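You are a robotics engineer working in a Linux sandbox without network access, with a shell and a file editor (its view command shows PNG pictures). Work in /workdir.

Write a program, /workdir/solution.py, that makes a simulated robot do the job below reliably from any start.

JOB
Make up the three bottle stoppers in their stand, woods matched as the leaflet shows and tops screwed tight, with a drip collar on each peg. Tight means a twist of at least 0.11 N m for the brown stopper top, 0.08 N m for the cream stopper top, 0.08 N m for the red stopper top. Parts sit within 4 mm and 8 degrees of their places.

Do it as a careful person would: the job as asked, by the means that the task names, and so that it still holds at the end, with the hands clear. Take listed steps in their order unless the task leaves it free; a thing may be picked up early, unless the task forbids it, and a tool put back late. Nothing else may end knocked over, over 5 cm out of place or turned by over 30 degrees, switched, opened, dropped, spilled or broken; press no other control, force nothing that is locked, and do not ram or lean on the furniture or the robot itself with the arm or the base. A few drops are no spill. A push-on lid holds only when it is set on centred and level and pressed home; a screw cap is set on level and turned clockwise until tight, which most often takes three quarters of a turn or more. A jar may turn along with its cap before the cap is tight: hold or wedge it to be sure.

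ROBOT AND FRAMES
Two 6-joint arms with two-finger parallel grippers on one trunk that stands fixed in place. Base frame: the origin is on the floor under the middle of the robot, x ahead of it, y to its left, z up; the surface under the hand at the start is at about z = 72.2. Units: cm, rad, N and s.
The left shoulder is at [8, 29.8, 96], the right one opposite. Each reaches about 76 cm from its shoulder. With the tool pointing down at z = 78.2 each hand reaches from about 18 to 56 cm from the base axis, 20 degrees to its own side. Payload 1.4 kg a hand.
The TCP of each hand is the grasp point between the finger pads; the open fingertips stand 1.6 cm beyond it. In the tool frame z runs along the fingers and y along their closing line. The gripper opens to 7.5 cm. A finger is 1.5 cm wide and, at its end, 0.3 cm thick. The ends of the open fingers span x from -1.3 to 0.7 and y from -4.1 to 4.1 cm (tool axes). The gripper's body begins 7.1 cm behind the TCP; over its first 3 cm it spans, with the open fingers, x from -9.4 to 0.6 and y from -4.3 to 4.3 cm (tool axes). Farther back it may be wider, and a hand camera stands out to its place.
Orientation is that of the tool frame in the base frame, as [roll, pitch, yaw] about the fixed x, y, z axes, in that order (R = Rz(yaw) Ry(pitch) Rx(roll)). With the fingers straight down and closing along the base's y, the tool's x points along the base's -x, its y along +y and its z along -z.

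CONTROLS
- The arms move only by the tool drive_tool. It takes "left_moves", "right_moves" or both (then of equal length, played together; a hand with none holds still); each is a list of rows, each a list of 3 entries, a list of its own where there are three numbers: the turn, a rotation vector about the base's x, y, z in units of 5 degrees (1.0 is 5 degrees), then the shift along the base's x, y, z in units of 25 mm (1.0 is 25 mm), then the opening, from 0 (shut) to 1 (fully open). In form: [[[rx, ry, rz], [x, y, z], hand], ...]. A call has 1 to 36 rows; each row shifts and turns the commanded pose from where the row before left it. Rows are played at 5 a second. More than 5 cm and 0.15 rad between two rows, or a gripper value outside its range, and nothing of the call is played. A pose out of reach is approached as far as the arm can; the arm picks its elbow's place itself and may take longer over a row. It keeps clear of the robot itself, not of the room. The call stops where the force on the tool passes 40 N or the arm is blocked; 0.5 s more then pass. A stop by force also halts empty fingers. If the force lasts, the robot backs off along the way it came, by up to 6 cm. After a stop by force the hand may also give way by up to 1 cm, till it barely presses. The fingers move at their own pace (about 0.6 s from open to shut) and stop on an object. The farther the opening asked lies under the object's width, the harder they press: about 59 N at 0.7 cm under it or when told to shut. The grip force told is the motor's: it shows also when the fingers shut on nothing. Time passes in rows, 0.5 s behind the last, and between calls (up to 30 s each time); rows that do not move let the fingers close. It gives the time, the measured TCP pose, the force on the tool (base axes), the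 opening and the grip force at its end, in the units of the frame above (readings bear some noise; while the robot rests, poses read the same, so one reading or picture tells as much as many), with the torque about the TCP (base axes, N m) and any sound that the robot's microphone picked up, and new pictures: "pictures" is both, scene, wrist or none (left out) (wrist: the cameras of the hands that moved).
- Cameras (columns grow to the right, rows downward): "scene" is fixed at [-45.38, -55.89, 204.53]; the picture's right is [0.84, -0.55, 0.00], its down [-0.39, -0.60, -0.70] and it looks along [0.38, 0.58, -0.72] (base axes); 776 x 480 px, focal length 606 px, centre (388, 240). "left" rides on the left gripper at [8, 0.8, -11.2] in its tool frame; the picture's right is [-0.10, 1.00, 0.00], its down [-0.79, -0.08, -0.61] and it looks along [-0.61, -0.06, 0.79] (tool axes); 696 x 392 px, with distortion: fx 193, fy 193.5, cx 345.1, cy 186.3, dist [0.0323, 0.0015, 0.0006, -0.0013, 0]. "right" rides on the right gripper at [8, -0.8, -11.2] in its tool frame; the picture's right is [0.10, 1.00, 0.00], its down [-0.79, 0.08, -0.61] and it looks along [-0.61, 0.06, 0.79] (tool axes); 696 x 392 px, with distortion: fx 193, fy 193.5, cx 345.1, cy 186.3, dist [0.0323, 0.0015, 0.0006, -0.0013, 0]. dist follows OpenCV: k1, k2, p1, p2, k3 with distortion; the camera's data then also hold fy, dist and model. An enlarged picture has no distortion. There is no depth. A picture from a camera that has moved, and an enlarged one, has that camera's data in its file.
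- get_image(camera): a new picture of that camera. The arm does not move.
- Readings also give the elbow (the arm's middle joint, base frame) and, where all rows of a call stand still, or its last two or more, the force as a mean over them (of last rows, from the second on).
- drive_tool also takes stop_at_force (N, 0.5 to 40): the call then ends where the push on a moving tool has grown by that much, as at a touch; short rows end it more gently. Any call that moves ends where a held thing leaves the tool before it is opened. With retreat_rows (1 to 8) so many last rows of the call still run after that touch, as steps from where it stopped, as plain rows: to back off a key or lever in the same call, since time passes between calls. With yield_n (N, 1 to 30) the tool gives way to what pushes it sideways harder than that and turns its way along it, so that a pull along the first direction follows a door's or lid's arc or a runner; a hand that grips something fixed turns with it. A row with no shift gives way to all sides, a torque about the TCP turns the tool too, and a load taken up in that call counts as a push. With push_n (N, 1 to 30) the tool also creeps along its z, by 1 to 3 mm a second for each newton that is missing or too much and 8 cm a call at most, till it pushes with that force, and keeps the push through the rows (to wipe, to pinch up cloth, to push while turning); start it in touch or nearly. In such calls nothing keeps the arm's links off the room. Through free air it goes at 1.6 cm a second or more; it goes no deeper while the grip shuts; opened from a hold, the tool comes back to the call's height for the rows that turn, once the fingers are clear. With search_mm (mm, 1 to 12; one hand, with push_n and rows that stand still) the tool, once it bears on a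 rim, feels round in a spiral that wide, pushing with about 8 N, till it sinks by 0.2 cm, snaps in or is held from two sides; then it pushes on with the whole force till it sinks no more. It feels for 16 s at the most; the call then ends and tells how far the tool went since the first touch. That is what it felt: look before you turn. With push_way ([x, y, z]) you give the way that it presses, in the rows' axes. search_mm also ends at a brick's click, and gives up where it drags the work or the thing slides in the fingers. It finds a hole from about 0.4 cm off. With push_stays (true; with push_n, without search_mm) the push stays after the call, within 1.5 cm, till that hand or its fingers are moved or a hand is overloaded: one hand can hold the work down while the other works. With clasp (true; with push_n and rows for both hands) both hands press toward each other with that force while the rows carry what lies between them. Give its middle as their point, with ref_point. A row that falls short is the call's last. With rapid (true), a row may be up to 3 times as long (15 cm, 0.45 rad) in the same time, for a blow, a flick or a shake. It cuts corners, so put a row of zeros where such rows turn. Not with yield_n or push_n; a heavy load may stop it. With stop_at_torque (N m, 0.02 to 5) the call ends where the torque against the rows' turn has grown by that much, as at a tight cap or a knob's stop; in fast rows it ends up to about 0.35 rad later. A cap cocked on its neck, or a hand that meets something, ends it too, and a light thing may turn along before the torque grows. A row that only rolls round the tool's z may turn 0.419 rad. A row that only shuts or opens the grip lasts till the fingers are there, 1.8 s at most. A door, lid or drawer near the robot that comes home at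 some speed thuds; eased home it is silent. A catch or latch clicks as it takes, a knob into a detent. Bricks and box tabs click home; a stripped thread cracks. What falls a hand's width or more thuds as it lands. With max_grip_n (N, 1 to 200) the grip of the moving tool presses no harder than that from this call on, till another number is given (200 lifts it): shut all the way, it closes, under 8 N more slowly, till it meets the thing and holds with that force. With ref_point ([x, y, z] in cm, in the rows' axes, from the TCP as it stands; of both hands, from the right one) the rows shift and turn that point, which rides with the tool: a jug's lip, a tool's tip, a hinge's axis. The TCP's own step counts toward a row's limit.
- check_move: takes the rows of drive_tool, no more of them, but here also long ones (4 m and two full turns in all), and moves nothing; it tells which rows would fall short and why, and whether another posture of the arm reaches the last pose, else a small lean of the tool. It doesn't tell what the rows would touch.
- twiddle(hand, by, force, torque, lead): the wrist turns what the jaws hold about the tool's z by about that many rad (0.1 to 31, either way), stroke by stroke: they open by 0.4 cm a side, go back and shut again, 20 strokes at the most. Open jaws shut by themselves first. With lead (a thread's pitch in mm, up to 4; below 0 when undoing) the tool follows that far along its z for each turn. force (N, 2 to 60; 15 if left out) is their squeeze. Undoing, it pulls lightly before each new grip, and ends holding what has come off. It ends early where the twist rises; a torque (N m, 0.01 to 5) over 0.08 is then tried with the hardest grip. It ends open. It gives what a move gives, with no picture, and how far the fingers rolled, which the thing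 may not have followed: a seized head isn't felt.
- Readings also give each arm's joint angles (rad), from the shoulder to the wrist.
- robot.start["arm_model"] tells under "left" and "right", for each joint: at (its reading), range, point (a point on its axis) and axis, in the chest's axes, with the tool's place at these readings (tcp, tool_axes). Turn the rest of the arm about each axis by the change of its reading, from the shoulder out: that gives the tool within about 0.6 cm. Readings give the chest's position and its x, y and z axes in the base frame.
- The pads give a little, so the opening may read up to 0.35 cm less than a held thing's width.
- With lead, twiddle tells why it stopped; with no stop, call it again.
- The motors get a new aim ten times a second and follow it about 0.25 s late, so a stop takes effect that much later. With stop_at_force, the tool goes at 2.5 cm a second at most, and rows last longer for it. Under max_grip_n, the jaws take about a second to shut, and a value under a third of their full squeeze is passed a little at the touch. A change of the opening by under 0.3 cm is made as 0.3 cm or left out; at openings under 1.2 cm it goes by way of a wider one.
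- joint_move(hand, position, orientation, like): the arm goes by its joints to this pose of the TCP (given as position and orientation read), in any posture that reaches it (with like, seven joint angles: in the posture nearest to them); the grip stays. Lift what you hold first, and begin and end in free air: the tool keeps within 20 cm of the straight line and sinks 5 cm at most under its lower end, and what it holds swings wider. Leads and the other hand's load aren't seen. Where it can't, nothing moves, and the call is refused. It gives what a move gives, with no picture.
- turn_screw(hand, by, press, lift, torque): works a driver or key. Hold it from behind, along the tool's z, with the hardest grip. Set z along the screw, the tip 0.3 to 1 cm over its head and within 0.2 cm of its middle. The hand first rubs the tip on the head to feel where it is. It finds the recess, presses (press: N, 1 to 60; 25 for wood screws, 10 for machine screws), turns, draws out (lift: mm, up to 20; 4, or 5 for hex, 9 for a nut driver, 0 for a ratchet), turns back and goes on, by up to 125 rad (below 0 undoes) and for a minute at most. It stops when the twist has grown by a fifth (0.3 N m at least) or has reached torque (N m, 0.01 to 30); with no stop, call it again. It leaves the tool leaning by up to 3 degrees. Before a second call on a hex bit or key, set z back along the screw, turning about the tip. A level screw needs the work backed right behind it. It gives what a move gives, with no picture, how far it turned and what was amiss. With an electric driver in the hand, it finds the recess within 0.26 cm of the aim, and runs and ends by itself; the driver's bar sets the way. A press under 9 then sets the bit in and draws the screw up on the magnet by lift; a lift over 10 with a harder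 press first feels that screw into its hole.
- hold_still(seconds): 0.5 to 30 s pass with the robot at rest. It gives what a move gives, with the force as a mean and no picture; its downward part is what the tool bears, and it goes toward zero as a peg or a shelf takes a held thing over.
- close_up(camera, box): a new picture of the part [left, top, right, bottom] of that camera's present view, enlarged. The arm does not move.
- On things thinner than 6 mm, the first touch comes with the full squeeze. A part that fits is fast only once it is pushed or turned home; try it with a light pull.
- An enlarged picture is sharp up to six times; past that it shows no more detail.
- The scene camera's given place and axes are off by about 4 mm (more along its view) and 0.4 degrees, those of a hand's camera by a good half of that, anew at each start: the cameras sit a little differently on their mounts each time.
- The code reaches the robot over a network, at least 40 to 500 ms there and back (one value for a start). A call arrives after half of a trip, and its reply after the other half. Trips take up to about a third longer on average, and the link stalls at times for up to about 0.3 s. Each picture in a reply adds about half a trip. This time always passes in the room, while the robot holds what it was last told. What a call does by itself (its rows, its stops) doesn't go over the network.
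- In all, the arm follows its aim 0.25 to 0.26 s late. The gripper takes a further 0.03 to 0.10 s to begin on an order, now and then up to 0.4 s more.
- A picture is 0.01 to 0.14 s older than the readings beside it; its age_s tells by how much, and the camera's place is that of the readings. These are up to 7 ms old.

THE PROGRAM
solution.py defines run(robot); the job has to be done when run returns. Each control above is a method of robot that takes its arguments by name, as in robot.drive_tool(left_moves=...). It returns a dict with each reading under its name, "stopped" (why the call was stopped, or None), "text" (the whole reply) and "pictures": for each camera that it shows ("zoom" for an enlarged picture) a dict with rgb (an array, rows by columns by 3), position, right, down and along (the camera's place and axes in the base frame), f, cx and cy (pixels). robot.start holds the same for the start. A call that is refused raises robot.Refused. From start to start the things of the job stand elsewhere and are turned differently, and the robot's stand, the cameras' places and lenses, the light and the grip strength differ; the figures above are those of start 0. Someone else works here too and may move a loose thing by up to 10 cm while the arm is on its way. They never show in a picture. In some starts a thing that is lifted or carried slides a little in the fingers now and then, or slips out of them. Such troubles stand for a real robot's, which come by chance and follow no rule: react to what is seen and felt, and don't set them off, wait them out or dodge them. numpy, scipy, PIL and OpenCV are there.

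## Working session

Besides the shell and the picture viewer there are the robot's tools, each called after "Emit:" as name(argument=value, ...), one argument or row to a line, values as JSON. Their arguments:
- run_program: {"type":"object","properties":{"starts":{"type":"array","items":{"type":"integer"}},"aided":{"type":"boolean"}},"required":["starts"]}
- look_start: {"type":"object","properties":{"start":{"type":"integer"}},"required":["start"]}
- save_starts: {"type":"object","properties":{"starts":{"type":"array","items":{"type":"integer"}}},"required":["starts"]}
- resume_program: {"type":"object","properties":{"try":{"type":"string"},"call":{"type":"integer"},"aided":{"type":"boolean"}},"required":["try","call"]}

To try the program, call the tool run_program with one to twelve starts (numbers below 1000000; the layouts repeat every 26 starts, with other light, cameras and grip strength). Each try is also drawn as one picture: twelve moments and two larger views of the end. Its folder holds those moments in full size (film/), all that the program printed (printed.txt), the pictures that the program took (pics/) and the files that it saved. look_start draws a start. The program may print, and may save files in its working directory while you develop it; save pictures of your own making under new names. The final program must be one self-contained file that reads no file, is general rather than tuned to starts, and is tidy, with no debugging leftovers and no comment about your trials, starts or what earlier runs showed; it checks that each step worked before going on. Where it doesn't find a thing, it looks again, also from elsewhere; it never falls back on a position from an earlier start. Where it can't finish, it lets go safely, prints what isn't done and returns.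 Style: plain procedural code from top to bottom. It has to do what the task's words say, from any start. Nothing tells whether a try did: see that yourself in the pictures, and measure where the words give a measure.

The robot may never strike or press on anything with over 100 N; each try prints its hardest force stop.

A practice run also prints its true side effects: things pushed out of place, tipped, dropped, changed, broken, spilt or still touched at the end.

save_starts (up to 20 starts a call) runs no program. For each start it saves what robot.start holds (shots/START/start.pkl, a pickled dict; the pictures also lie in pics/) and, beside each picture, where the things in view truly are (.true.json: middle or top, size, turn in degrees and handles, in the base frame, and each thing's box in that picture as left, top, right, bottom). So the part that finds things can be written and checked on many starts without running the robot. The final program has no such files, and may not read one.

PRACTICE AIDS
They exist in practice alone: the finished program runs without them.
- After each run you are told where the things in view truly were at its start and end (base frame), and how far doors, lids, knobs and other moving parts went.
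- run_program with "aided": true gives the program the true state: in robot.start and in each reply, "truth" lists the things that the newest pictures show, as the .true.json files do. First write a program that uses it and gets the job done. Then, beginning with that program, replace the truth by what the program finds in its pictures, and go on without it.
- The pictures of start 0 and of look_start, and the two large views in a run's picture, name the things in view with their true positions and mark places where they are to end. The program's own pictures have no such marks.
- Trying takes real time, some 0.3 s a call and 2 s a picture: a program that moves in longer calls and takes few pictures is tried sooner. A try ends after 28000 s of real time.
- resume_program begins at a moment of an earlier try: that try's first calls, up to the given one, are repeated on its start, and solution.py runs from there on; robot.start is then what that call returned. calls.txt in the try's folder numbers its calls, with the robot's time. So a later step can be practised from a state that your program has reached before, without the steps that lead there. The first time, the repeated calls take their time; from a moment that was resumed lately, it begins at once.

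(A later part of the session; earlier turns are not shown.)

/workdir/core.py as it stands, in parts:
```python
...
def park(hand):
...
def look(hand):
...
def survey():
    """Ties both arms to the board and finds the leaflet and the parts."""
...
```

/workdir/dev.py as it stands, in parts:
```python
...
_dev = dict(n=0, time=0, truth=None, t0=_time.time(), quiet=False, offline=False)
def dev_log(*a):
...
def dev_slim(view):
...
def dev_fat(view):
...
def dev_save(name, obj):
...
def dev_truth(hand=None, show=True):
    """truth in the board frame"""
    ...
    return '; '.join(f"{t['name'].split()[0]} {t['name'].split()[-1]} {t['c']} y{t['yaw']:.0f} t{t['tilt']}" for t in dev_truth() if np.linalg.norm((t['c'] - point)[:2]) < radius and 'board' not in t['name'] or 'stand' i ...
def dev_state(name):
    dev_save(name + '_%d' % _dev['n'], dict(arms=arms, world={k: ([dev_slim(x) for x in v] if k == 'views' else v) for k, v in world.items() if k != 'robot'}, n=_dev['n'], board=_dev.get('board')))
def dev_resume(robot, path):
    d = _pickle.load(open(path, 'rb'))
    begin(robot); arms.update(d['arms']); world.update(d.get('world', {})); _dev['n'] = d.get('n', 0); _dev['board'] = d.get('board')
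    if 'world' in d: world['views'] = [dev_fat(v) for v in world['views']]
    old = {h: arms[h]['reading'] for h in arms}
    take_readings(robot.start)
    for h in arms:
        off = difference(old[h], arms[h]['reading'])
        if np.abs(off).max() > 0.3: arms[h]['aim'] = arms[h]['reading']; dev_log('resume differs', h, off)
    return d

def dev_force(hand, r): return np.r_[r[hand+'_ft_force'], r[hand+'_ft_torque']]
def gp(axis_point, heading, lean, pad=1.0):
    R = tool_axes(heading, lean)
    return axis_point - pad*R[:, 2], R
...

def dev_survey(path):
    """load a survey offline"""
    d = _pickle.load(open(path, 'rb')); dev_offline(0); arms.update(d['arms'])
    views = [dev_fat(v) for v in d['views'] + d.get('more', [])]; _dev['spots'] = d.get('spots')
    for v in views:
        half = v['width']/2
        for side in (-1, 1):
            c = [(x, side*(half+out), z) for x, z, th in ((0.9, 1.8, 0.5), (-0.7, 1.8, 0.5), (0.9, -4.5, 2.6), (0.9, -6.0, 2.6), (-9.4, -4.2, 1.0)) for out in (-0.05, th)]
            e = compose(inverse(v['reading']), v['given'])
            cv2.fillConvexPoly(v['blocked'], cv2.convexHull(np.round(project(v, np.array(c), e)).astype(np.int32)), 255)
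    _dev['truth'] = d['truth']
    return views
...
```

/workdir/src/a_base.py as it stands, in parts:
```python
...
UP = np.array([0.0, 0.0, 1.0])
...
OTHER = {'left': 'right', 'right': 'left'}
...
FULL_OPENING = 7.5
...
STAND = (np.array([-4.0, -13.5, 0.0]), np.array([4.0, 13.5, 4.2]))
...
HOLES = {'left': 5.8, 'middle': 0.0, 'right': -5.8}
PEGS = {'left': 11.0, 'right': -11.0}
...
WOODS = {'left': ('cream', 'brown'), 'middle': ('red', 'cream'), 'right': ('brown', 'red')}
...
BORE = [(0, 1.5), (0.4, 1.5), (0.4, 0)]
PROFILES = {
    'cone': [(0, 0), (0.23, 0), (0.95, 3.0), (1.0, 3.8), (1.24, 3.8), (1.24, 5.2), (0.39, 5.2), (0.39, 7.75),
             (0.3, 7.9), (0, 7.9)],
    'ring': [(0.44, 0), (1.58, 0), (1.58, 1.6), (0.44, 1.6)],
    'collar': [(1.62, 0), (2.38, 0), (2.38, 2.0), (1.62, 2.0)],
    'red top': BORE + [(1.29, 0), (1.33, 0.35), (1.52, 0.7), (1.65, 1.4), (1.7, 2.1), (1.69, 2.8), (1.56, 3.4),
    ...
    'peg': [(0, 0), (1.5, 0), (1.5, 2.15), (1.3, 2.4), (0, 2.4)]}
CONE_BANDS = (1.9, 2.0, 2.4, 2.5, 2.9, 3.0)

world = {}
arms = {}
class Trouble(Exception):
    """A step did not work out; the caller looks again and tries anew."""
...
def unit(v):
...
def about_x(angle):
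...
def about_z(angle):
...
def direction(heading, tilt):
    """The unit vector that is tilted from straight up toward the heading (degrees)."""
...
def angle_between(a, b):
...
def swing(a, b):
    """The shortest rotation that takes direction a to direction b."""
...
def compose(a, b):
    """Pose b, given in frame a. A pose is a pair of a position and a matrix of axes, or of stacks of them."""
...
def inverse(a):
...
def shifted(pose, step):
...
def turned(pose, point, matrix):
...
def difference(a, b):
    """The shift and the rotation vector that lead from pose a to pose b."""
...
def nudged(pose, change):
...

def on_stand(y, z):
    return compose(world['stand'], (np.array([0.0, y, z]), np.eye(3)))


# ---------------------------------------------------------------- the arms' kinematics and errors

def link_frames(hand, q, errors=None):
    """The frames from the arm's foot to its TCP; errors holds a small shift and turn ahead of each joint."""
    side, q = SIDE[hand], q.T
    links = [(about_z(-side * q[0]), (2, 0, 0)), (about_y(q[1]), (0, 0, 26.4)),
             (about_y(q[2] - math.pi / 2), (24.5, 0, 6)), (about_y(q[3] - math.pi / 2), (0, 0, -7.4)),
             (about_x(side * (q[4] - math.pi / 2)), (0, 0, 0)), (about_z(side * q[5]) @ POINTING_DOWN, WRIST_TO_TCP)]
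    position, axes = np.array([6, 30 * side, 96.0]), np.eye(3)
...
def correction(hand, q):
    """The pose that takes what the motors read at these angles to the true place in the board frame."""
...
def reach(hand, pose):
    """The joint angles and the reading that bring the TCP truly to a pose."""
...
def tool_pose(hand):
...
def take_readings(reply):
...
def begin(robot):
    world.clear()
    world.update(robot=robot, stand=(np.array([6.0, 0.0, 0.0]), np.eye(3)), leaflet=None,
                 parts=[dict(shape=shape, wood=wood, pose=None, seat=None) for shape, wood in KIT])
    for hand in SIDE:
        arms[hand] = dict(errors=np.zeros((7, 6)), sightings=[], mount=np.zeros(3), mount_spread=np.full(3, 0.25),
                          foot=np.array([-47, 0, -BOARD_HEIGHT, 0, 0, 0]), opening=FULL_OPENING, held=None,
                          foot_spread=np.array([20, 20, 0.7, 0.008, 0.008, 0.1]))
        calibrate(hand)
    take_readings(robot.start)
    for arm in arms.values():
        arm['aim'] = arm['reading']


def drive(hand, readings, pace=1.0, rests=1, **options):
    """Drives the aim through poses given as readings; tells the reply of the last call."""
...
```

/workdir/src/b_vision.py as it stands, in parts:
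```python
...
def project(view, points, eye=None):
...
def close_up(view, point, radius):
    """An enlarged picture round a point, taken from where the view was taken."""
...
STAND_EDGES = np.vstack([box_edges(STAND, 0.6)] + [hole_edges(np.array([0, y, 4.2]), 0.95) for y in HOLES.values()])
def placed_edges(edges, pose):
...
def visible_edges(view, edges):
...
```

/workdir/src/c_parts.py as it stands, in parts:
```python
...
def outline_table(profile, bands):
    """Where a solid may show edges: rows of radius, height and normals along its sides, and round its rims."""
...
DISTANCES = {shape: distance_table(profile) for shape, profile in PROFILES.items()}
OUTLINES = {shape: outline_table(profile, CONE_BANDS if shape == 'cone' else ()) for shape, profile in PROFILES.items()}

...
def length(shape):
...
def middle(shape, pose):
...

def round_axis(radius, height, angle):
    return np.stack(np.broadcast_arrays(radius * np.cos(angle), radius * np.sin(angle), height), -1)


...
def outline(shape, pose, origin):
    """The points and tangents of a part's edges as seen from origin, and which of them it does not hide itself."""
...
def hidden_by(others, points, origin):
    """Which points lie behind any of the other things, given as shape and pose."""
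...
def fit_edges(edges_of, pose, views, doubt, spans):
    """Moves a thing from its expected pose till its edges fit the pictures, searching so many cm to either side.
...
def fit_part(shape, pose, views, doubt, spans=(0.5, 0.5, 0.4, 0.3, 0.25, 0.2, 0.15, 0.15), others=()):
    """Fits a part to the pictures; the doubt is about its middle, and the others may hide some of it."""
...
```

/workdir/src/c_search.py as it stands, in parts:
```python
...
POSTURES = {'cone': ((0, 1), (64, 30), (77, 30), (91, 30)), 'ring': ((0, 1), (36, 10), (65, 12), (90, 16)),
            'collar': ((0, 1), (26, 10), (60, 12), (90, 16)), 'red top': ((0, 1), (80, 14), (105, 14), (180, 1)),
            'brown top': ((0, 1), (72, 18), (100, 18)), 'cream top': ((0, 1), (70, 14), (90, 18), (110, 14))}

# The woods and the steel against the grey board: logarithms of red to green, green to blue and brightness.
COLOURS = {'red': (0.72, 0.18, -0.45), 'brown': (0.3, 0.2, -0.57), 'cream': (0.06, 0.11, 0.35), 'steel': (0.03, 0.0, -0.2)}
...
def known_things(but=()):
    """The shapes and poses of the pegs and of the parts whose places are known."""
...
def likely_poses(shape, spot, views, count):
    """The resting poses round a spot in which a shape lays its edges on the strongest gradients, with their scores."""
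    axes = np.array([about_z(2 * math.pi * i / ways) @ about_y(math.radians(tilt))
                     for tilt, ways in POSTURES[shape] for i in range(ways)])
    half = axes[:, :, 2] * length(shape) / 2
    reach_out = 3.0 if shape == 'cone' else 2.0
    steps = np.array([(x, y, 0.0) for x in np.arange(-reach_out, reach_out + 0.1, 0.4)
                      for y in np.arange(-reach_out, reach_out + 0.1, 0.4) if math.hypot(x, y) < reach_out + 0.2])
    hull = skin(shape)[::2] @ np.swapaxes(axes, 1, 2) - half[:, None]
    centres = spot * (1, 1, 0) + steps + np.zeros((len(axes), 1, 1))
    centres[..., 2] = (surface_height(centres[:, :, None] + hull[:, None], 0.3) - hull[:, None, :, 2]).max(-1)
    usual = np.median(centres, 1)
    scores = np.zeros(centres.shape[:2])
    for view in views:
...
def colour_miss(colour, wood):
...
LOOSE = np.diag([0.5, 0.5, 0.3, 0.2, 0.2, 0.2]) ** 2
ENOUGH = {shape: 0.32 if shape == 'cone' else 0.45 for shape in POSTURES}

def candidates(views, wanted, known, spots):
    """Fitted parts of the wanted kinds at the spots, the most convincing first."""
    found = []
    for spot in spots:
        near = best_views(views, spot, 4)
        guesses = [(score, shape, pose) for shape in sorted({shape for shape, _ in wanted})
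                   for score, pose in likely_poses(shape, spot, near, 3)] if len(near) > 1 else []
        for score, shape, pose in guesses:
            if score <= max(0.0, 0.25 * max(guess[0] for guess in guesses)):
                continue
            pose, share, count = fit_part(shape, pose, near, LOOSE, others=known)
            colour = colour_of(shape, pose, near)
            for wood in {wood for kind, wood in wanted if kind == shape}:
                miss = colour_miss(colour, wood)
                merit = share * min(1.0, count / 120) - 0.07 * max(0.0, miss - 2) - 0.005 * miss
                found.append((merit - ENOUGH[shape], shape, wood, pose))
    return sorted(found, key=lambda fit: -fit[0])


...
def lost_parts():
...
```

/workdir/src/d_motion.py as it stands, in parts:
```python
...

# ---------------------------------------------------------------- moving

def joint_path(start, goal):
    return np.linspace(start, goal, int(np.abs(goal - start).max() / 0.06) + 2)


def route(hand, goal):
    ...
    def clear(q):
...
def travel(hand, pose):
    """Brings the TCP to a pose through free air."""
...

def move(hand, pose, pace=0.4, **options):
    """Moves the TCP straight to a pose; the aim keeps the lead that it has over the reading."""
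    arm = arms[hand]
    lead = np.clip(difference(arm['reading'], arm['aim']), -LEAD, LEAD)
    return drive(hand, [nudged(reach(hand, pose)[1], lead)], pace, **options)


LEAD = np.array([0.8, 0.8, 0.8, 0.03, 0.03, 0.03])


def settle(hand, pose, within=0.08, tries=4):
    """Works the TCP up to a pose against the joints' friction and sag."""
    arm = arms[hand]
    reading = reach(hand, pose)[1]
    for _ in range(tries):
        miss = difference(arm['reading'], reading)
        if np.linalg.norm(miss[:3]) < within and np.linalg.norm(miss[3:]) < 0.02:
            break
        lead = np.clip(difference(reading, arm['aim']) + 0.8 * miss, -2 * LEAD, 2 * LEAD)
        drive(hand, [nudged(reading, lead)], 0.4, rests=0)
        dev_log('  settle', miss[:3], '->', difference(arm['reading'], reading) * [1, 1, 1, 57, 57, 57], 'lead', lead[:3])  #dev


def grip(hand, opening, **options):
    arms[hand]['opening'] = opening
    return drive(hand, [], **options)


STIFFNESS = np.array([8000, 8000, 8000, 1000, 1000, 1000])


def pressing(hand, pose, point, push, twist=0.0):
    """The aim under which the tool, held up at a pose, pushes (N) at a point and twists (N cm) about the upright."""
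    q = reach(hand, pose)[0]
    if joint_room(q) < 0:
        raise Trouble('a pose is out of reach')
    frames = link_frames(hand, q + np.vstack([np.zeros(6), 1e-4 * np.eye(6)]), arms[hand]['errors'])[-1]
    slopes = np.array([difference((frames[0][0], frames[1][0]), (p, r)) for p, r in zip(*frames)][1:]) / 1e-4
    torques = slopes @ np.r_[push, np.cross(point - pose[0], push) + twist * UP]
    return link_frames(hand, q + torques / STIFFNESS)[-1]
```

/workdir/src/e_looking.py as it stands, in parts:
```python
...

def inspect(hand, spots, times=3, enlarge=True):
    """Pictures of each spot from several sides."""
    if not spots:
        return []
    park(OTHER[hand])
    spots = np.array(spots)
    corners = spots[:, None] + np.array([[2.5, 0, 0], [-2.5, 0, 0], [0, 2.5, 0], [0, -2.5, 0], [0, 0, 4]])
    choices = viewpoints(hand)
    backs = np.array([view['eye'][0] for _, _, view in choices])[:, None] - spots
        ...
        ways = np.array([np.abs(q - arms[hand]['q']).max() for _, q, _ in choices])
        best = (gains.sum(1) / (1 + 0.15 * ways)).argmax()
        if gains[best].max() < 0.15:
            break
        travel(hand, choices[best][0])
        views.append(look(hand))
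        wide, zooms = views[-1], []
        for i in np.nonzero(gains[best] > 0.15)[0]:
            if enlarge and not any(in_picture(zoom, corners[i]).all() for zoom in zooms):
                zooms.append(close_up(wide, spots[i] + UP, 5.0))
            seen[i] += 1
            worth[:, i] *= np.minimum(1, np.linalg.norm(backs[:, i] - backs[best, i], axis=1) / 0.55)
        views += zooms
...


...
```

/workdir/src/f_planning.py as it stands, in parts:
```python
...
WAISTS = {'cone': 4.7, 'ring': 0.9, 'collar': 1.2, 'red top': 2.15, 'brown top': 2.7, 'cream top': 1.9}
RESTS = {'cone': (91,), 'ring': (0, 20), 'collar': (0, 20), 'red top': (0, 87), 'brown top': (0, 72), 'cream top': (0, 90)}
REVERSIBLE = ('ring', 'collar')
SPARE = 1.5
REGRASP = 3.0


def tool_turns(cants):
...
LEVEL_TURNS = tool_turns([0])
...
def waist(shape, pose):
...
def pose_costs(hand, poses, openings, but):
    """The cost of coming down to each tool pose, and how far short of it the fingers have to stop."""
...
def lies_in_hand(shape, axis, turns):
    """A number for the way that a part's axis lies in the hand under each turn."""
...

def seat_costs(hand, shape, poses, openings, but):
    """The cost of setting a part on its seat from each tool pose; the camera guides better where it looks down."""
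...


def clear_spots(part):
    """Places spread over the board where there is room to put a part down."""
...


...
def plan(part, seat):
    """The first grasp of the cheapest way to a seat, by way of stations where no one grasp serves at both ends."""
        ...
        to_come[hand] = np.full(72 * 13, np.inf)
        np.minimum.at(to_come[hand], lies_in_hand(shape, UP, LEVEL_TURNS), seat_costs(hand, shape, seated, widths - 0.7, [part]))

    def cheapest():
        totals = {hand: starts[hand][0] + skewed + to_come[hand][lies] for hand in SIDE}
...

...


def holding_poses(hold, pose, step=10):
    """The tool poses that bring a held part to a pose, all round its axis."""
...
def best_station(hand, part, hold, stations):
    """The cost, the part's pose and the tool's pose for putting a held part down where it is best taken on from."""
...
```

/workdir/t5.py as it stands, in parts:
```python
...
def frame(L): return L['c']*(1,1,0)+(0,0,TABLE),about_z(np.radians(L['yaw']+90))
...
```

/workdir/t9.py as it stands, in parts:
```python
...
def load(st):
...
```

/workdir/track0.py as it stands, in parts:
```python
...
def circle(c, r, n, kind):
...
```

```bash
cd /workdir && export OMP_NUM_THREADS=1; time python t9.py | sed 's/ | / /g'
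```

```text
0 B[39.98  8.7 ] scon 0.0L scon 0.0L scon 1.0L brin 0.2L rrin 0.2L crin 0.1L btop 0.3L ctop 3.3 R[h73 l25>h120 l22 @[-10. -27.]] L[h-60 l55>h-140 l-35] rtop 0.0L rcol 0.0L rcol 0.1R (9s)
1 B[46.88 -0.9 ] scon 0.5L scon 0.3L scon 0.2L brin 0.7L rrin 0.5L crin 0.3L btop 3.3 R[h21 l15>h-60 l18 @[-12. -11.]] R[h-60 l-35>h10 l37] ctop 3.6 L[h-79 l30>h-150 l-60] rtop 0.1R rcol 0.1L rcol 0.2R (9s)
2 B[41.7  -0.93] scon 0.3L scon 0.1L scon 0.1L brin 2.5 L[h-89 l50>h-69 l51 c-4] rrin 0.3L crin 0.2L btop 0.1L ctop 0.9R rtop 0.1R rcol 0.5L rcol 0.1R (5s)
3 B[41.68 -1.19] scon 0.3L scon 0.1L scon 3.6 L[h1 l25>h-165 l10 @[ -6. -12.]] L[h15 l55>h-150 l-36] brin 0.5L rrin 0.3L crin 0.3L btop 0.6R ctop 1.2L rtop 1.7R rcol 2.5 L[h-64 l50>h-64 l49] rcol 0.0R (10s)
5 B[41.44 -0.99] scon 0.3L scon 0.1L scon 0.0L brin 0.5L rrin 0.4L crin 0.2L btop 0.1L ctop 0.9R rtop 0.1R rcol 0.0L rcol 0.0R (7s)
7 B[41.29 -0.57] scon 0.3L scon 0.1L scon 0.0L brin 0.7L rrin 0.3L crin 0.2L btop 0.8R ctop 1.6L rtop 0.1R rcol 0.0L rcol 0.0R (7s)
10 B[41.51 -6.48] scon 0.1R scon 0.3L scon 3.9 L[h-2 l30>h90 l30 @[ 7. 30.]] L[h90 l-35>h0 l56] brin 1.1L rrin 0.6L crin 0.3L btop 0.3R ctop 0.5R rtop 0.0R rcol 0.2R rcol 0.5R (7s)
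12 B[46.5   9.15] scon 0.2L scon 0.1L scon 0.1L brin 0.3L rrin 0.4L crin 0.8L btop 1.6R ctop 0.3L rtop 0.3R rcol 3.0 R[h-89 l-30>h138 l-4 @[-11.  -1.]] L[h-0 l-0>h80 l-0] rcol 1.1R (7s)
13 B[47.78  4.67] scon 0.3L scon 0.4L scon 1.2L brin 0.5L rrin 0.4L crin 0.3L btop 1.1R ctop 1.1L rtop 0.1R rcol 0.1L rcol 0.2R (6s)
14 B[48.14 -5.47] scon 0.6L scon 0.5L scon 0.3L brin 0.5R rrin 1.2L crin 0.5L btop 10.5 R[h75 l42 c-20>h-105 l44 c-17 @[-10. -33.]] R[h-120 l-35>h-0 l37] ctop 1.4R rtop 0.1R rcol 0.3L rcol 0.0R (8s)
15 B[46.23  4.29] scon 0.3L scon 0.2L scon 0.3L brin 0.5L rrin 0.3L crin 0.3L btop 0.9R ctop 3.1 R[h-7 l50>h-79 l-33] rtop 0.2R rcol 0.1L rcol 0.1R (8s)
16 B[42.91  4.08] scon 0.1L scon 0.0L scon 0.0L brin 0.3L rrin 0.3L crin 0.2L btop 1.2R ctop 0.4L rtop 0.1R rcol 0.1L rcol 0.0R (7s)
17 B[46.91  3.65] scon 0.3L scon 0.2L scon 5.0 L[h24 l30 c-10>h93 l14 @[-11.  26.]] L[h90 l-35>h0 l56] brin 0.6L rrin 1.7L crin 1.4L btop 0.4L ctop 2.9 L[h-55 l55 c10>h-140 l-35] rtop 0.2R rcol 0.0L rcol 0.2R (8s)
18 B[43.47  3.93] scon 0.2L scon 0.3L scon 3.5 L[h-95 l-0 c10>h-19 l63 c5] brin 0.5L rrin 0.3L crin 0.2L btop 3.1 R[h-11 l10>h61 l16 c2 @[-12. -27.]] L[h-120 l50>h-140 l-22] ctop 3.3 L[h-29 l-10>h-150 l-11 @[-9. 10.]] R[h30 l55>h-80 l-35] rtop 0.1R rcol 3.0 R[h107 l-30>h137 l-29 @[-11.  -1.]] L[h-0 l5>h60 l5] rcol 1.5R (12s)
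19 B[48.04 -0.53] scon 0.5L scon 0.3L scon 0.2L brin 6.7 L[h24 l45 c10>h-151 l-49 c15] rrin 0.5L crin 0.3L btop 0.9R ctop 3.6 R[h10 l30>h-0 l29 @[-9.  9.]] L[h-0 l55>h-150 l-35] rtop 0.1R rcol 2.6 R[h1 l40>h-10 l64] rcol 0.1R (7s)
20 B[42.15  8.78] scon 0.0L scon 0.0L scon 0.0L brin 0.3L rrin 0.2L crin 0.1L btop 0.2L ctop 10.6 L[h43 l17 c-28>h101 l23 c-15 @[-2. 29.]] L[h-60 l55>h-140 l-35] rtop 0.1R rcol 0.1L rcol 0.1R (5s)
22 B[48.71  4.06] scon 0.4L scon 0.6L scon 0.6L brin 0.7L rrin 0.7L crin 0.4L btop 3.1 R[h34 l40>h164 l-35 @[-11.  11.]] L[h-0 l20>h-30 l20] ctop 0.2L rtop 9.0 R[h7 l47 c20>h-78 l-49 c15] rcol 0.1L rcol 0.2R (10s)
23 B[46.58  3.98] scon 0.3L scon 0.2L scon 0.3L brin 0.4L rrin 0.4L crin 0.3L btop 0.4L ctop 3.6 R[h-43 l55 c-10>h160 l-35] rtop 3.5 R[h-96 l-35>h-2 l75] rcol 0.0L rcol 0.2R (9s)
24 B[40.59 -1.58] scon 0.3L scon 0.1L scon 3.6 L[h-42 l20>h105 l6 @[ 0. 26.]] L[h-75 l55>h-150 l-36] brin 0.4L rrin 0.3L crin 0.1L btop 0.5R ctop 1.6R rtop 0.0R rcol 0.5L rcol 0.4R (7s)
25 B[51.26 -1.07] scon 0.6L scon 0.5L scon 0.4L brin 0.8L rrin 1.0L crin 5.5 L[h-16 l40 c-10>h-12 l74] btop 0.4R ctop inf at [ 19.62 -11.49   0.41] ax[-0.29  0.94 -0.16] rtop 0.2R rcol 3.2 R[h15 l15>h14 l14 @[-11.   3.]] L[h60 l-30>h90 l-30] rcol 0.3R (11s)
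real	1m23.734s
user	2m25.284s
sys	0m7.104s
```

```bash
cd /workdir && python - <<'EOF'
a=open('src/a_base.py').read()
a=a.replace('''CONE_BANDS = (1.9, 2.0, 2.4, 2.5, 2.9, 3.0)
''','''PROFILES.update({wood + ' stopper': PROFILES['cone'][:6] + [(1.58, 5.2), (1.58, 6.8)]
                 + [(r, z + 6.8) for r, z in PROFILES[wood + ' top'][len(BORE):]] for _, wood in WOODS.values()})
CONE_BANDS = (1.9, 2.0, 2.4, 2.5, 2.9, 3.0)

# For each kind of part: how high its foot is on its seat, and how high where it first meets the hole, stud or peg.
SEATED = {'cone': 0.4, 'ring': 5.6, 'top': 7.65, 'stopper': 0.4, 'collar': 4.2}
ENTRY = {'cone': 4.2, 'ring': 8.3, 'top': 8.3, 'stopper': 4.2, 'collar': 6.5}
''')
a=a.replace('''def on_stand(y, z):
    return compose(world['stand'], (np.array([0.0, y, z]), np.eye(3)))
''','''def on_stand(y, z):
    return compose(world['stand'], (np.array([0.0, y, z]), np.eye(3)))


def kind(shape):
    return shape.split()[-1]


def seat_pose(shape, place):
    """The pose of a part at the left, middle or right place for its kind."""
    return on_stand((PEGS if shape == 'collar' else HOLES)[place], SEATED[kind(shape)])
''')
a=a.replace("pose=None, seat=None)","pose=None, place=None)")
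open('src/a_base.py','w').write(a)

c=open('src/c_parts.py').read()
c=c.replace('''OUTLINES = {shape: outline_table(profile, CONE_BANDS if shape == 'cone' else ()) for shape, profile in PROFILES.items()}''','''OUTLINES = {shape: outline_table(profile, CONE_BANDS if kind(shape) in ('cone', 'stopper') else ())
            for shape, profile in PROFILES.items()}''')
c=c.replace('''def round_axis(''','''def reversed_pose(shape, pose):
    return compose(pose, (length(shape) * UP, about_x(math.pi)))


def round_axis(''')
open('src/c_parts.py','w').write(c)

c=open('src/c_search.py').read()
c=c.replace('''(90, 18), (110, 14))}
''','''(90, 18), (110, 14))}
POSTURES.update({wood + ' stopper': ((75, 45), (84, 45)) for _, wood in WOODS.values()})
''')
c=c.replace("reach_out = 3.0 if shape == 'cone' else 2.0","reach_out = max(2.0, 0.38 * length(shape))")
c=c.replace("ENOUGH = {shape: 0.32 if shape == 'cone' else 0.45 for shape in POSTURES}","ENOUGH = {'cone': 0.32, 'ring': 0.45, 'top': 0.45, 'stopper': 0.32, 'collar': 0.45}")
c=c.replace("merit - ENOUGH[shape]","merit - ENOUGH[kind(shape)]")
c=c.replace("miss = colour_miss(colour, wood)\n","miss = 0.0 if kind(shape) == 'stopper' else colour_miss(colour, wood)\n")
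open('src/c_search.py','w').write(c)

f=open('src/f_planning.py').read()
f=f.replace('''REVERSIBLE = (''','''WAISTS.update({wood + ' stopper': 6.8 + WAISTS[wood + ' top'] for _, wood in WOODS.values()})
RESTS.update({wood + ' stopper': (82,) for _, wood in WOODS.values()})
REVERSIBLE = (''')
old=f[f.index('def seat_costs'):f.index('def clear_spots')]
f=f.replace(old,'''def seat_costs(hand, shape, seat, poses, openings, but):
    """The cost of seating a part from each tool pose. A top needs room for a stroke; the camera should look down."""
    costs = []
    for stroke in np.radians(np.linspace(0, -STROKE, 4)) if kind(shape) == 'top' else [0.0]:
        swung = compose((seat[0], about_z(stroke)), shifted(poses, -seat[0]))
        costs.append(pose_costs(hand, swung, openings, but)[0])
    return np.mean(costs, 0) + 1.5 * (1 + poses[1][:, 2, 2])


''')
f=f.replace("REGRASP = 3.0\n","REGRASP = 3.0\nSTROKE = 60\n")
f=f.replace('''        np.minimum.at(to_come[hand], lies_in_hand(shape, UP, LEVEL_TURNS), seat_costs(hand, shape, seated, widths - 0.7, [part]))
''','''        np.minimum.at(to_come[hand], lies_in_hand(shape, UP, LEVEL_TURNS),
                      seat_costs(hand, shape, seat, seated, widths - 0.7, [part]))
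''')
f+='''

def best_seating(hand, part, hold, seat):
    """The cost and the tool's pose for bringing a held part to its seat."""
    poses = holding_poses(hold, shifted(seat, 0.4 * UP))
    costs = seat_costs(hand, part['shape'], seat, poses, 2 * max(r for r, _ in PROFILES[part['shape']]) + 0.8, [part])
    i = costs.argmin()
    return costs[i], (poses[0][i] - 0.4 * UP, poses[1][i])
'''
open('src/f_planning.py','w').write(f)

d=open('src/d_motion.py').read()
d=d[:d.index('def move(')]+'''def move(hand, pose, pace=0.4, **options):
    """Moves the TCP straight to a pose; the aim keeps its lead over the reading, which makes up for sag and friction."""
    arm = arms[hand]
    q, reading = reach(hand, pose)
    if not np.isfinite(q).all():
        raise Trouble('a pose is out of reach')
    lead = np.clip(difference(arm['reading'], arm['aim']), -LEAD, LEAD)
    if drive(hand, [nudged(reading, lead)], pace, rests=0, **options)['stopped']:
        raise Trouble('the arm was stopped')


def nudge(hand, step, pace=0.4):
    """Shifts the aim by a step that is given in the board frame."""
    arm = arms[hand]
    if drive(hand, [shifted(arm['aim'], step @ correction(hand, arm['q'])[1])], pace, rests=0)['stopped']:
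        raise Trouble('the arm was stopped')


def steer(hand, local, goal, heights):
    """Works a point of the tool down to each height over a goal, taking out what it strays at every step."""
    for height in heights:
        tool = tool_pose(hand)
        miss = goal + height * UP - tool[0] - tool[1] @ local
        if np.linalg.norm(miss[:2]) > 0.04 or abs(miss[2]) > 0.12:
            nudge(hand, miss * (0.85, 0.85, 1.0 if abs(miss[2]) > 0.12 else 0.0))
            dev_log('  steer', height, miss, '->', goal + height * UP - tool_pose(hand)[0] - tool_pose(hand)[1] @ local)  #dev


def grip(hand, opening, force=59):
    arms[hand]['opening'] = opening
    drive(hand, [], max_grip_n=force)


def pressing(hand, pose, point, push):
    """The aim under which the tool, held up at a pose, pushes with a force (N) at a point."""
    q = reach(hand, pose)[0]
    if not np.isfinite(q).all():
        raise Trouble('a pose is out of reach')
    frames = link_frames(hand, q + np.vstack([np.zeros(6), 1e-4 * np.eye(6)]), arms[hand]['errors'])[-1]
    slopes = np.array([difference((frames[0][0], frames[1][0]), (p, r)) for p, r in zip(*frames)][1:]) / 1e-4
    torques = slopes @ np.r_[push, np.cross(point - pose[0], push)]
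    return link_frames(hand, q + torques / STIFFNESS)[-1]
'''
d=d.replace('''# ---------------------------------------------------------------- moving
''','''# ---------------------------------------------------------------- moving

LEAD = np.array([0.8, 0.8, 1.3, 0.04, 0.04, 0.04])
STIFFNESS = np.array([8000, 8000, 8000, 1000, 1000, 1000])

''')
open('src/d_motion.py','w').write(d)
EOF
cat > src/g_handling.py <<'EOF'
# ---------------------------------------------------------------- handling a part

HOVER = 5.5
GRIP = 40


def title(part):
    return part['shape'] if ' ' in part['shape'] else f"{part['wood']} {part['shape']}"


def doubt_along(axes, shifts, turns):
    """The covariance of a pose whose spreads are given along the axes."""
    both = np.kron(np.eye(2), axes)
    return both @ np.diag(np.square([*shifts, *turns])) @ both.T


def enlarge(view, shape, pose):
    return close_up(view, middle(shape, pose), max(length(shape) / 2, 2.0) + 1.2)


def confirm(hand, part):
    """Measures from close by where a loose part lies; it counts as lost where it is not found there."""
    shape, pose = part['shape'], part['pose']
    zoom = enlarge(look(hand), shape, pose)
    upright = angle_between(pose[1][:, 2], UP) < 8
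    guesses = [(pose[0], np.eye(3))] if upright else [pose] + [reversed_pose(shape, pose)] * (kind(shape) == 'top')
    doubt = doubt_along(np.eye(3), (0.3, 0.3, 0.12), (0.005,) * 3 if upright else (0.05, 0.05, 0.15))
    fits = [fit_part(shape, guess, [zoom], doubt, others=known_things([part])) for guess in guesses]
    found, share, count = max(fits, key=lambda fit: fit[1] + 0.05 * (fit is fits[0]))
    dev_log('confirm', title(part), [round(fit[1], 2) for fit in fits], count, 'moved', middle(shape, found) - middle(shape, pose), dev_miss(part, found))  #dev
    dev_shot('confirm', zoom, [(shape, found)])  #dev
    if share < ENOUGH[kind(shape)] - 0.05 or count < 25:
        part['pose'] = None
        raise Trouble(f'the {title(part)} is not where it was')
    part['pose'] = found


def check_hold(hand, view, spread):
    """Measures how the part lies in the hand; tells the enlarged picture."""
    arm = arms[hand]
    shape, tool = arm['held']['shape'], view['tool']
    expected = compose(tool, arm['hold'])
    zoom = enlarge(view, shape, expected)
    doubt = doubt_along(tool[1], (spread, 0.3 * spread, spread), (0.15 * spread, 0.4 * spread, 0.15 * spread))
    pose, share, count = fit_part(shape, expected, [dict(zoom, blocked=0 * zoom['blocked'])], doubt)
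    dev_log('hold', title(arm['held']), share, count, 'slid', (middle(shape, pose) - middle(shape, expected)) @ tool[1], np.degrees(np.cross(expected[1][:, 2], pose[1][:, 2]) @ tool[1]), dev_miss(arm['held'], pose), 'ray', unit(pose[0] - view['eye'][0]))  #dev
    dev_shot('hold', zoom, [(shape, pose)])  #dev
    if share > 0.25:
        arm['hold'] = compose(inverse(tool), pose)
    return zoom


def pick_up(part, seat):
    """Takes a part on the cheapest way to its seat; tells the plan."""
    shape = part['shape']
    for _ in range(3):
        way, before = plan(part, seat), part['pose']
        if way['cost'] == math.inf:
            raise Trouble(f'no grasp was found for the {title(part)}')
        hand = way['hand']
        dev_log('PLAN', title(part), hand, way['cost'], dev_turn(way['pose']), 'opening', way['opening'], 'stations', len(way['stations']))  #dev
        park(OTHER[hand])
        arms[hand]['opening'] = way['opening']
        travel(hand, shifted(way['pose'], HOVER * UP))
        confirm(hand, part)
        step = waist(shape, part['pose']) - waist(shape, before)
        if np.linalg.norm(step) < 0.8 and angle_between(before[1][:, 2], part['pose'][1][:, 2]) < 8:
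            break
    else:
        raise Trouble(f'the {title(part)} does not lie still')
    arm, grasp = arms[hand], shifted(way['pose'], step * (1, 1, 0))
    move(hand, shifted(grasp, 2.8 * UP))
    steer(hand, np.zeros(3), grasp[0], (0.9, 0.1))
    grip(hand, 0, GRIP)
    hold = compose(inverse(tool_pose(hand)), part['pose'])
    if shape in REVERSIBLE and hold[1][2, 2] > 0:
        hold = reversed_pose(shape, hold)
    arm.update(held=part, hold=shifted(hold, (0, -waist(shape, hold)[1], 0)))
    part['pose'] = None
    dev_log('gripped', arm['width'], 'of', way['opening'] - SPARE, 'waist', waist(shape, hold))  #dev
    narrowest = min(2 * max(r for r, _ in PROFILES[shape]), length(shape))
    if not narrowest - 0.8 < arm['width'] < way['opening'] - 0.3:
        raise Trouble(f'the fingers did not close on the {title(part)}')
    move(hand, shifted(grasp, HOVER * UP))
    check_hold(hand, look(hand), 0.3)
    return way


def let_go(hand):
    """Opens the fingers a little and lifts them clear."""
    arm = arms[hand]
    grip(hand, min(arm['width'] + 1.0, FULL_OPENING))
    arm['held'] = None
    move(hand, shifted(tool_pose(hand), HOVER * UP))


def put_down(hand, pose, tool):
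    """Lays the held part on the board."""
    part = arms[hand]['held']
    dev_log('PUT DOWN', title(part), dev_turn(tool), middle(part['shape'], pose))  #dev
    travel(hand, shifted(tool, 3 * UP))
    move(hand, shifted(tool, 1.0 * UP))
    steer(hand, np.zeros(3), tool[0], (0.3, -0.1))
    part['pose'] = pose
    let_go(hand)
    if angle_between(pose[1][:, 2], UP) < 45:
        part['pose'] = middle(part['shape'], pose) * (1, 1, 0), np.eye(3)
    confirm(hand, part)


def fetch(part, place):
    """Brings a part into a hand in such a way that it can be seated; tells the hand and its pose at the seat."""
    for _ in range(4):
        lay = part['pose']
        way = pick_up(part, seat_pose(part['shape'], place))
        hand = way['hand']
        cost, tool = best_seating(hand, part, arms[hand]['hold'], seat_pose(part['shape'], place))
        detour = best_station(hand, part, arms[hand]['hold'], way['stations'] + [{'pose': lay, 'to come': 20.0}])
        dev_log('seating', cost, dev_turn(tool), 'detour', detour[0])  #dev
        if cost < detour[0]:
            return hand, tool
        if detour[0] == math.inf:
            break
        put_down(hand, *detour[1:])
    raise Trouble(f'the {title(part)} could not be taken the right way round')


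# ---------------------------------------------------------------- seating a part

def stand_outline(pose, view):
    edges = visible_edges(view, placed_edges(STAND_EDGES, pose))
    edges = edges[~hidden_by(things_in_view(), edges[:, :3], view['eye'][0])]
    return edges[:, :3], edges[:, 3:6]


def things_in_view():
    return known_things() + [(arm['held']['shape'], compose(tool_pose(hand), arm['hold']))
                             for hand, arm in arms.items() if arm['held'] is not None]


def find_entry(hand, shape, place):
    """Measures in one view how the part lies in the hand and where the hole, stud or peg is that it goes to."""
    view = look(hand)
    check_hold(hand, view, 0.15)
    y = (PEGS if shape == 'collar' else HOLES)[place]
    stand, share, count = fit_edges(stand_outline, world['stand'], [view],
                                    doubt_along(np.eye(3), (0.2, 0.2, 0.1), (0.003, 0.003, 0.01)), (0.4, 0.3, 0.2, 0.15))
    dev_log('  stand', share, count, difference(world['stand'], stand) * [1, 1, 1, 57, 57, 57])  #dev
    entry = compose(stand, (np.array([0, y, ENTRY[kind(shape)]]), np.eye(3)))[0]
    zoom = close_up(view, entry, 3.0)
    doubt = doubt_along(np.eye(3), (0.05,) * 3, (0.003,) * 3)
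    if kind(shape) in ('cone', 'stopper'):
        pose, share, count = fit_edges(stand_outline, stand, [zoom], doubt, (0.15, 0.1, 0.1))
        seen = compose(pose, (np.array([0, y, ENTRY[kind(shape)]]), np.eye(3)))[0]
        dev_shot('entry', zoom, [], pose)  #dev
    else:
        target, foot = ('peg', STAND[1][2]) if shape == 'collar' else ('cone', SEATED['cone'])
        expected = compose(stand, (np.array([0, y, foot]), np.eye(3)))
        others = [(other, pose) for other, pose in things_in_view()
                  if other != target or np.linalg.norm(pose[0] - expected[0]) > 2]
        pose, share, count = fit_part(target, expected, [zoom], doubt, (0.2, 0.15, 0.1, 0.1), others)
        seen = pose[0] + pose[1][:, 2] * (ENTRY[kind(shape)] - foot)
        dev_shot('entry', zoom, [(target, pose)])  #dev
    dev_log('  entry', share, count, seen - entry, 'nominal', seen - on_stand(y, ENTRY[kind(shape)])[0])  #dev
    return seen if share > 0.3 else entry


def foot_of_held(hand):
    return compose(tool_pose(hand), arms[hand]['hold'])[0]


def level_over(hand, point):
    """Moves the held part upright to a point."""
    tool = tool_pose(hand)
    foot, axes = compose(tool, arms[hand]['hold'])
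    move(hand, shifted(turned(tool, foot, swing(axes[:, 2], UP)), point - foot))


def insert(hand, place, tool):
    """Sets the held part over its hole, stud or peg, pecking round till it sinks, and lowers it to its seat."""
    arm = arms[hand]
    shape = arm['held']['shape']
    depth = ENTRY[kind(shape)] - SEATED[kind(shape)]
    travel(hand, shifted(tool, (depth + 2.0) * UP))
    entry = find_entry(hand, shape, place)
    level_over(hand, entry + 1.0 * UP)
    ahead, across = unit(np.cross(UP, tool[1][:, 1])), tool[1][:, 1] * (1, 1, 0)
    for i, (x, y) in enumerate(PECKS):
        if i % 3 == 0:
            entry = find_entry(hand, shape, place)
        steer(hand, arm['hold'][0], entry + x * ahead + y * across, (0.55, 0.3, 0.3, 0.3))
        nudge(hand, (entry - foot_of_held(hand) - 0.65 * UP) * UP, 0.1)
        dev_log('peck', i, foot_of_held(hand) - entry, dev_peek(hand))  #dev
        if foot_of_held(hand)[2] < entry[2] - 0.3:
            break
        nudge(hand, 1.6 * UP)
    else:
        raise Trouble(f"the {title(arm['held'])} does not go on")
    for _ in range(3):
        left = foot_of_held(hand)[2] - entry[2] + depth
        if left < 0.2:
            break
        nudge(hand, -(left + 0.1) * UP, 0.2)
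        dev_log('  lower', foot_of_held(hand) - entry + depth * UP)  #dev
    return entry


PECKS = [(0, 0), (0.15, 0), (-0.15, 0), (0, 0), (0.3, 0), (-0.3, 0), (0, 0.15), (0, -0.15), (0.15, 0.15), (-0.15, -0.15),
         (0.15, -0.15), (-0.15, 0.15)]


def check_seated(hand, part, place):
    """Looks whether a part that was let go sits at its place."""
    shape = part['shape']
    seat = seat_pose(shape, place)
    zoom = enlarge(look(hand), shape, seat)
    pose, share, count = fit_part(shape, seat, [zoom], doubt_along(np.eye(3), (0.1, 0.1, 0.3), (0.05, 0.05, 0.01)),
                                  others=[thing for thing in known_things([part]) if np.linalg.norm((thing[1][0] - seat[0])[:2]) > 2])
    dev_log('SEATED?', title(part), place, share, count, pose[0] - seat[0], angle_between(pose[1][:, 2], UP), dev_miss(part, seat))  #dev
    dev_shot('seated', zoom, [(shape, pose)])  #dev
    if share < 0.25 or np.linalg.norm(pose[0] - seat[0]) > 0.4 or angle_between(pose[1][:, 2], UP) > 8:
        part['pose'] = None
        raise Trouble(f'the {title(part)} does not sit at its place')
    part.update(pose=seat, place=place)


def seat(part, place):
    hand, tool = fetch(part, place)
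    insert(hand, place, tool)
    part['pose'] = seat_pose(part['shape'], place)
    let_go(hand)
    check_seated(hand, part, place)
EOF
sed -i 's/^def seat(part, place):/def set_in_place(part, place):/' src/g_handling.py
cat >> dev.py <<'EOF'

def dev_turn(T):
    z=T[1][:,2]; y=T[1][:,1]; h=math.degrees(math.atan2(-y[0],y[1])); cant=math.degrees(math.asin(y[2]))
    return f"h{h:.0f} l{math.degrees(math.atan2(z@direction(h,90),-z[2])):.0f}"+(f" c{cant:.0f}" if abs(cant)>2 else '')
def dev_miss(part, pose):
    """estimate minus truth"""
    if not _dev['truth']: return ''
    shape = part['shape']
    if kind(shape) == 'stopper': shape = 'cone'
    try: T = [t for t in dev_truth() if t['name'].split()[-1] == kind(shape)]
    except Exception: return 'no board'
    if not T: return 'no truth'
    c = middle(shape, pose); t = min(T, key=lambda t: np.linalg.norm(t['c'] - c))
    return f"err {c - t['c']} tilt {angle_between(pose[1][:, 2], UP):.1f}/{t['tilt']}"
def dev_peek(hand):
    return ''
def dev_shot(name, view, items, stand=None):
    if _dev['offline']: return
    im = view['rgb'].copy(); pts = []
    for shape, pose in items:
        P, T, s = outline(shape, pose, view['eye'][0]); pts.append(P[s])
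    if stand is not None: pts.append(stand_outline(stand, view)[0])
    for P in pts:
        for p in project(view, P): cv2.circle(im, tuple(np.round(p*16).astype(int).tolist()), 18, (0, 255, 0), -1, cv2.LINE_AA, 4)
    cv2.putText(im, f"{_dev['n']} {name}", (4, 22), 0, 0.8, (255, 255, 0), 2)
    cv2.imwrite(f"z{_dev['n']:04d}_{name}.jpg", im[..., ::-1])
EOF
python - <<'EOF'
d=open('/workdir/dev.py').read()
old=d[d.index('def dev_state'):d.index('def dev_force')]
new='''def dev_state(name):
    A = {h: dict(a, **({'sample view': dev_slim(a['sample view'])} if 'sample view' in a else {})) for h, a in arms.items()}
    dev_save('s%04d_%s' % (_dev['n'], name.replace(' ', '_')), dict(arms=A, world={k: v for k, v in world.items() if k not in ('robot', 'vote')}, n=_dev['n'], board=_dev.get('board')))
def dev_resume(robot, path):
    d = _pickle.load(open(path, 'rb'))
    begin(robot); arms.update(d['arms']); world.update(d.get('world', {})); _dev['n'] = d.get('n', 0); _dev['board'] = d.get('board')
    for a in arms.values():
        if 'sample view' in a: a['sample view'] = dev_fat(a['sample view'])
    old = {h: arms[h]['reading'] for h in arms}
    take_readings(robot.start)
    for h in arms:
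        off = difference(old[h], arms[h]['reading'])
        if np.abs(off).max() > 0.3: arms[h]['aim'] = arms[h]['reading']; dev_log('resume differs', h, off)
    return d

'''
d=d.replace(old,new)
d=d[:d.index('def dev_force')]+d[d.index('def dev_survey'):]
open('/workdir/dev.py','w').write(d)
EOF
cat > exp9.py <<'EOF'
def run(robot):
    begin(robot)
    survey()
    dev_log('LOST', [title(p) for p in lost_parts()]); dev_state('survey')
    for shape, wood, place in [('cone','steel','right'),('ring','brown','right'),('cone','steel','middle'),('ring','red','middle'),('cone','steel','left'),('ring','cream','left'),('collar','red','right')]:
        P = [p for p in world['parts'] if (p['shape'], p['wood']) == (shape, wood) and p['place'] is None and p['pose'] is not None]
        part = min(P, key=lambda p: plan(p, seat_pose(shape, place))['cost'])
        try: set_in_place(part, place)
        except Trouble as e:
            dev_log('TROUBLE', e); break
        dev_state(shape)
EOF
python build.py exp9.py; cat mont.py
```

```text
shadows enlarge in inspect
import sys,cv2,glob,numpy as np
# mont.py dir cols scale names...
d=sys.argv[1]; cols=int(sys.argv[2]); sc=float(sys.argv[3])
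ims=[]
for n in sys.argv[4:]:
    for f in sorted(glob.glob(f'{d}/{n}*.png')):
        im=cv2.resize(cv2.imread(f),(int(696*sc),int(392*sc)),interpolation=cv2.INTER_AREA); cv2.putText(im,f.split('/')[-1][:-4],(3,12),0,0.45,(255,0,255)); ims.append(im)
while len(ims)%cols: ims.append(ims[0]*0)
cv2.imwrite('/workdir/v/m.png',np.vstack([np.hstack(ims[i:i+cols]) for i in range(0,len(ims),cols)]))
```

```bash
cd /workdir && sed -i 's/def inspect(hand, spots, times=3, enlarge=True)/def inspect(hand, spots, times=3, closely=True)/; s/if enlarge and not any/if closely and not any/' src/e_looking.py && sed -i "s/{n}\*.png/{n}*.[pj][np]g/" mont.py && python build.py exp9.py
```

```text
(no output)
```

Emit:
run_program(
  starts=[13],
  aided=true,
)

```text
start 13: the program ran to its end; ended at 229 s after 209 calls; force stops 0; side effects: sp band2 is still touched; picture: runs/021_start13/film.png
truly, at the start (base frame, cm): steel stopper cone middle [41.6, 23.4, 77.3], turned -37.0 degrees; cream spacer ring middle [46.5, 39.2, 74.2], turned -34.0 degrees; steel stopper cone middle [63.3, 39.4, 77.3], turned 112.0 degrees; red spacer ring middle [45.3, 31.9, 74.2], turned -161.0 degrees; steel stopper cone middle [62.4, 30.9, 77.3], turned 127.0 degrees; brown spacer ring middle [36.3, 28.6, 74.2], turned 106.0 degrees; wide drip collar middle [41.9, -1.7, 74.4], turned -120.0 degrees; wide drip collar middle [57.0, -30.9, 74.4], turned -156.0 degrees; brown stopper top middle [37.5, -31.9, 75.1], turned -164.0 degrees; cream stopper top middle [37.8, -23.3, 75.1], turned 76.0 degrees; red stopper top middle [42.0, -15.1, 75.2], turned -74.0 degrees
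truly, at the end (base frame, cm): steel stopper cone middle [41.6, 23.4, 77.3], turned -38.0 degrees; cream spacer ring middle [46.5, 39.2, 74.2], turned -34.0 degrees; red spacer ring middle [45.3, 31.9, 74.2], turned -161.0 degrees; steel stopper cone middle [53.5, -1.8, 77.7], turned 56.0 degrees; brown spacer ring middle [53.6, -1.6, 82.8], turned 107.0 degrees; wide drip collar middle [41.9, -1.7, 74.4], turned -121.0 degrees; wide drip collar middle [57.0, -30.9, 74.4], turned -156.0 degrees; brown stopper top middle [37.5, -31.9, 75.1], turned -164.0 degrees; cream stopper top middle [37.8, -23.3, 75.1], turned 76.0 degrees; red stopper top middle [42.0, -15.1, 75.2], turned -74.0 degrees; walnut stopper stand middle [53.5, 4.0, 76.7], turned -90.0 degrees; stopper parts board middle [47.5, 4.0, 74.8], turned -90.0 degrees; stopper set leaflet middle [83.3, 10.1, 85.5], turned -78.0 degrees
```

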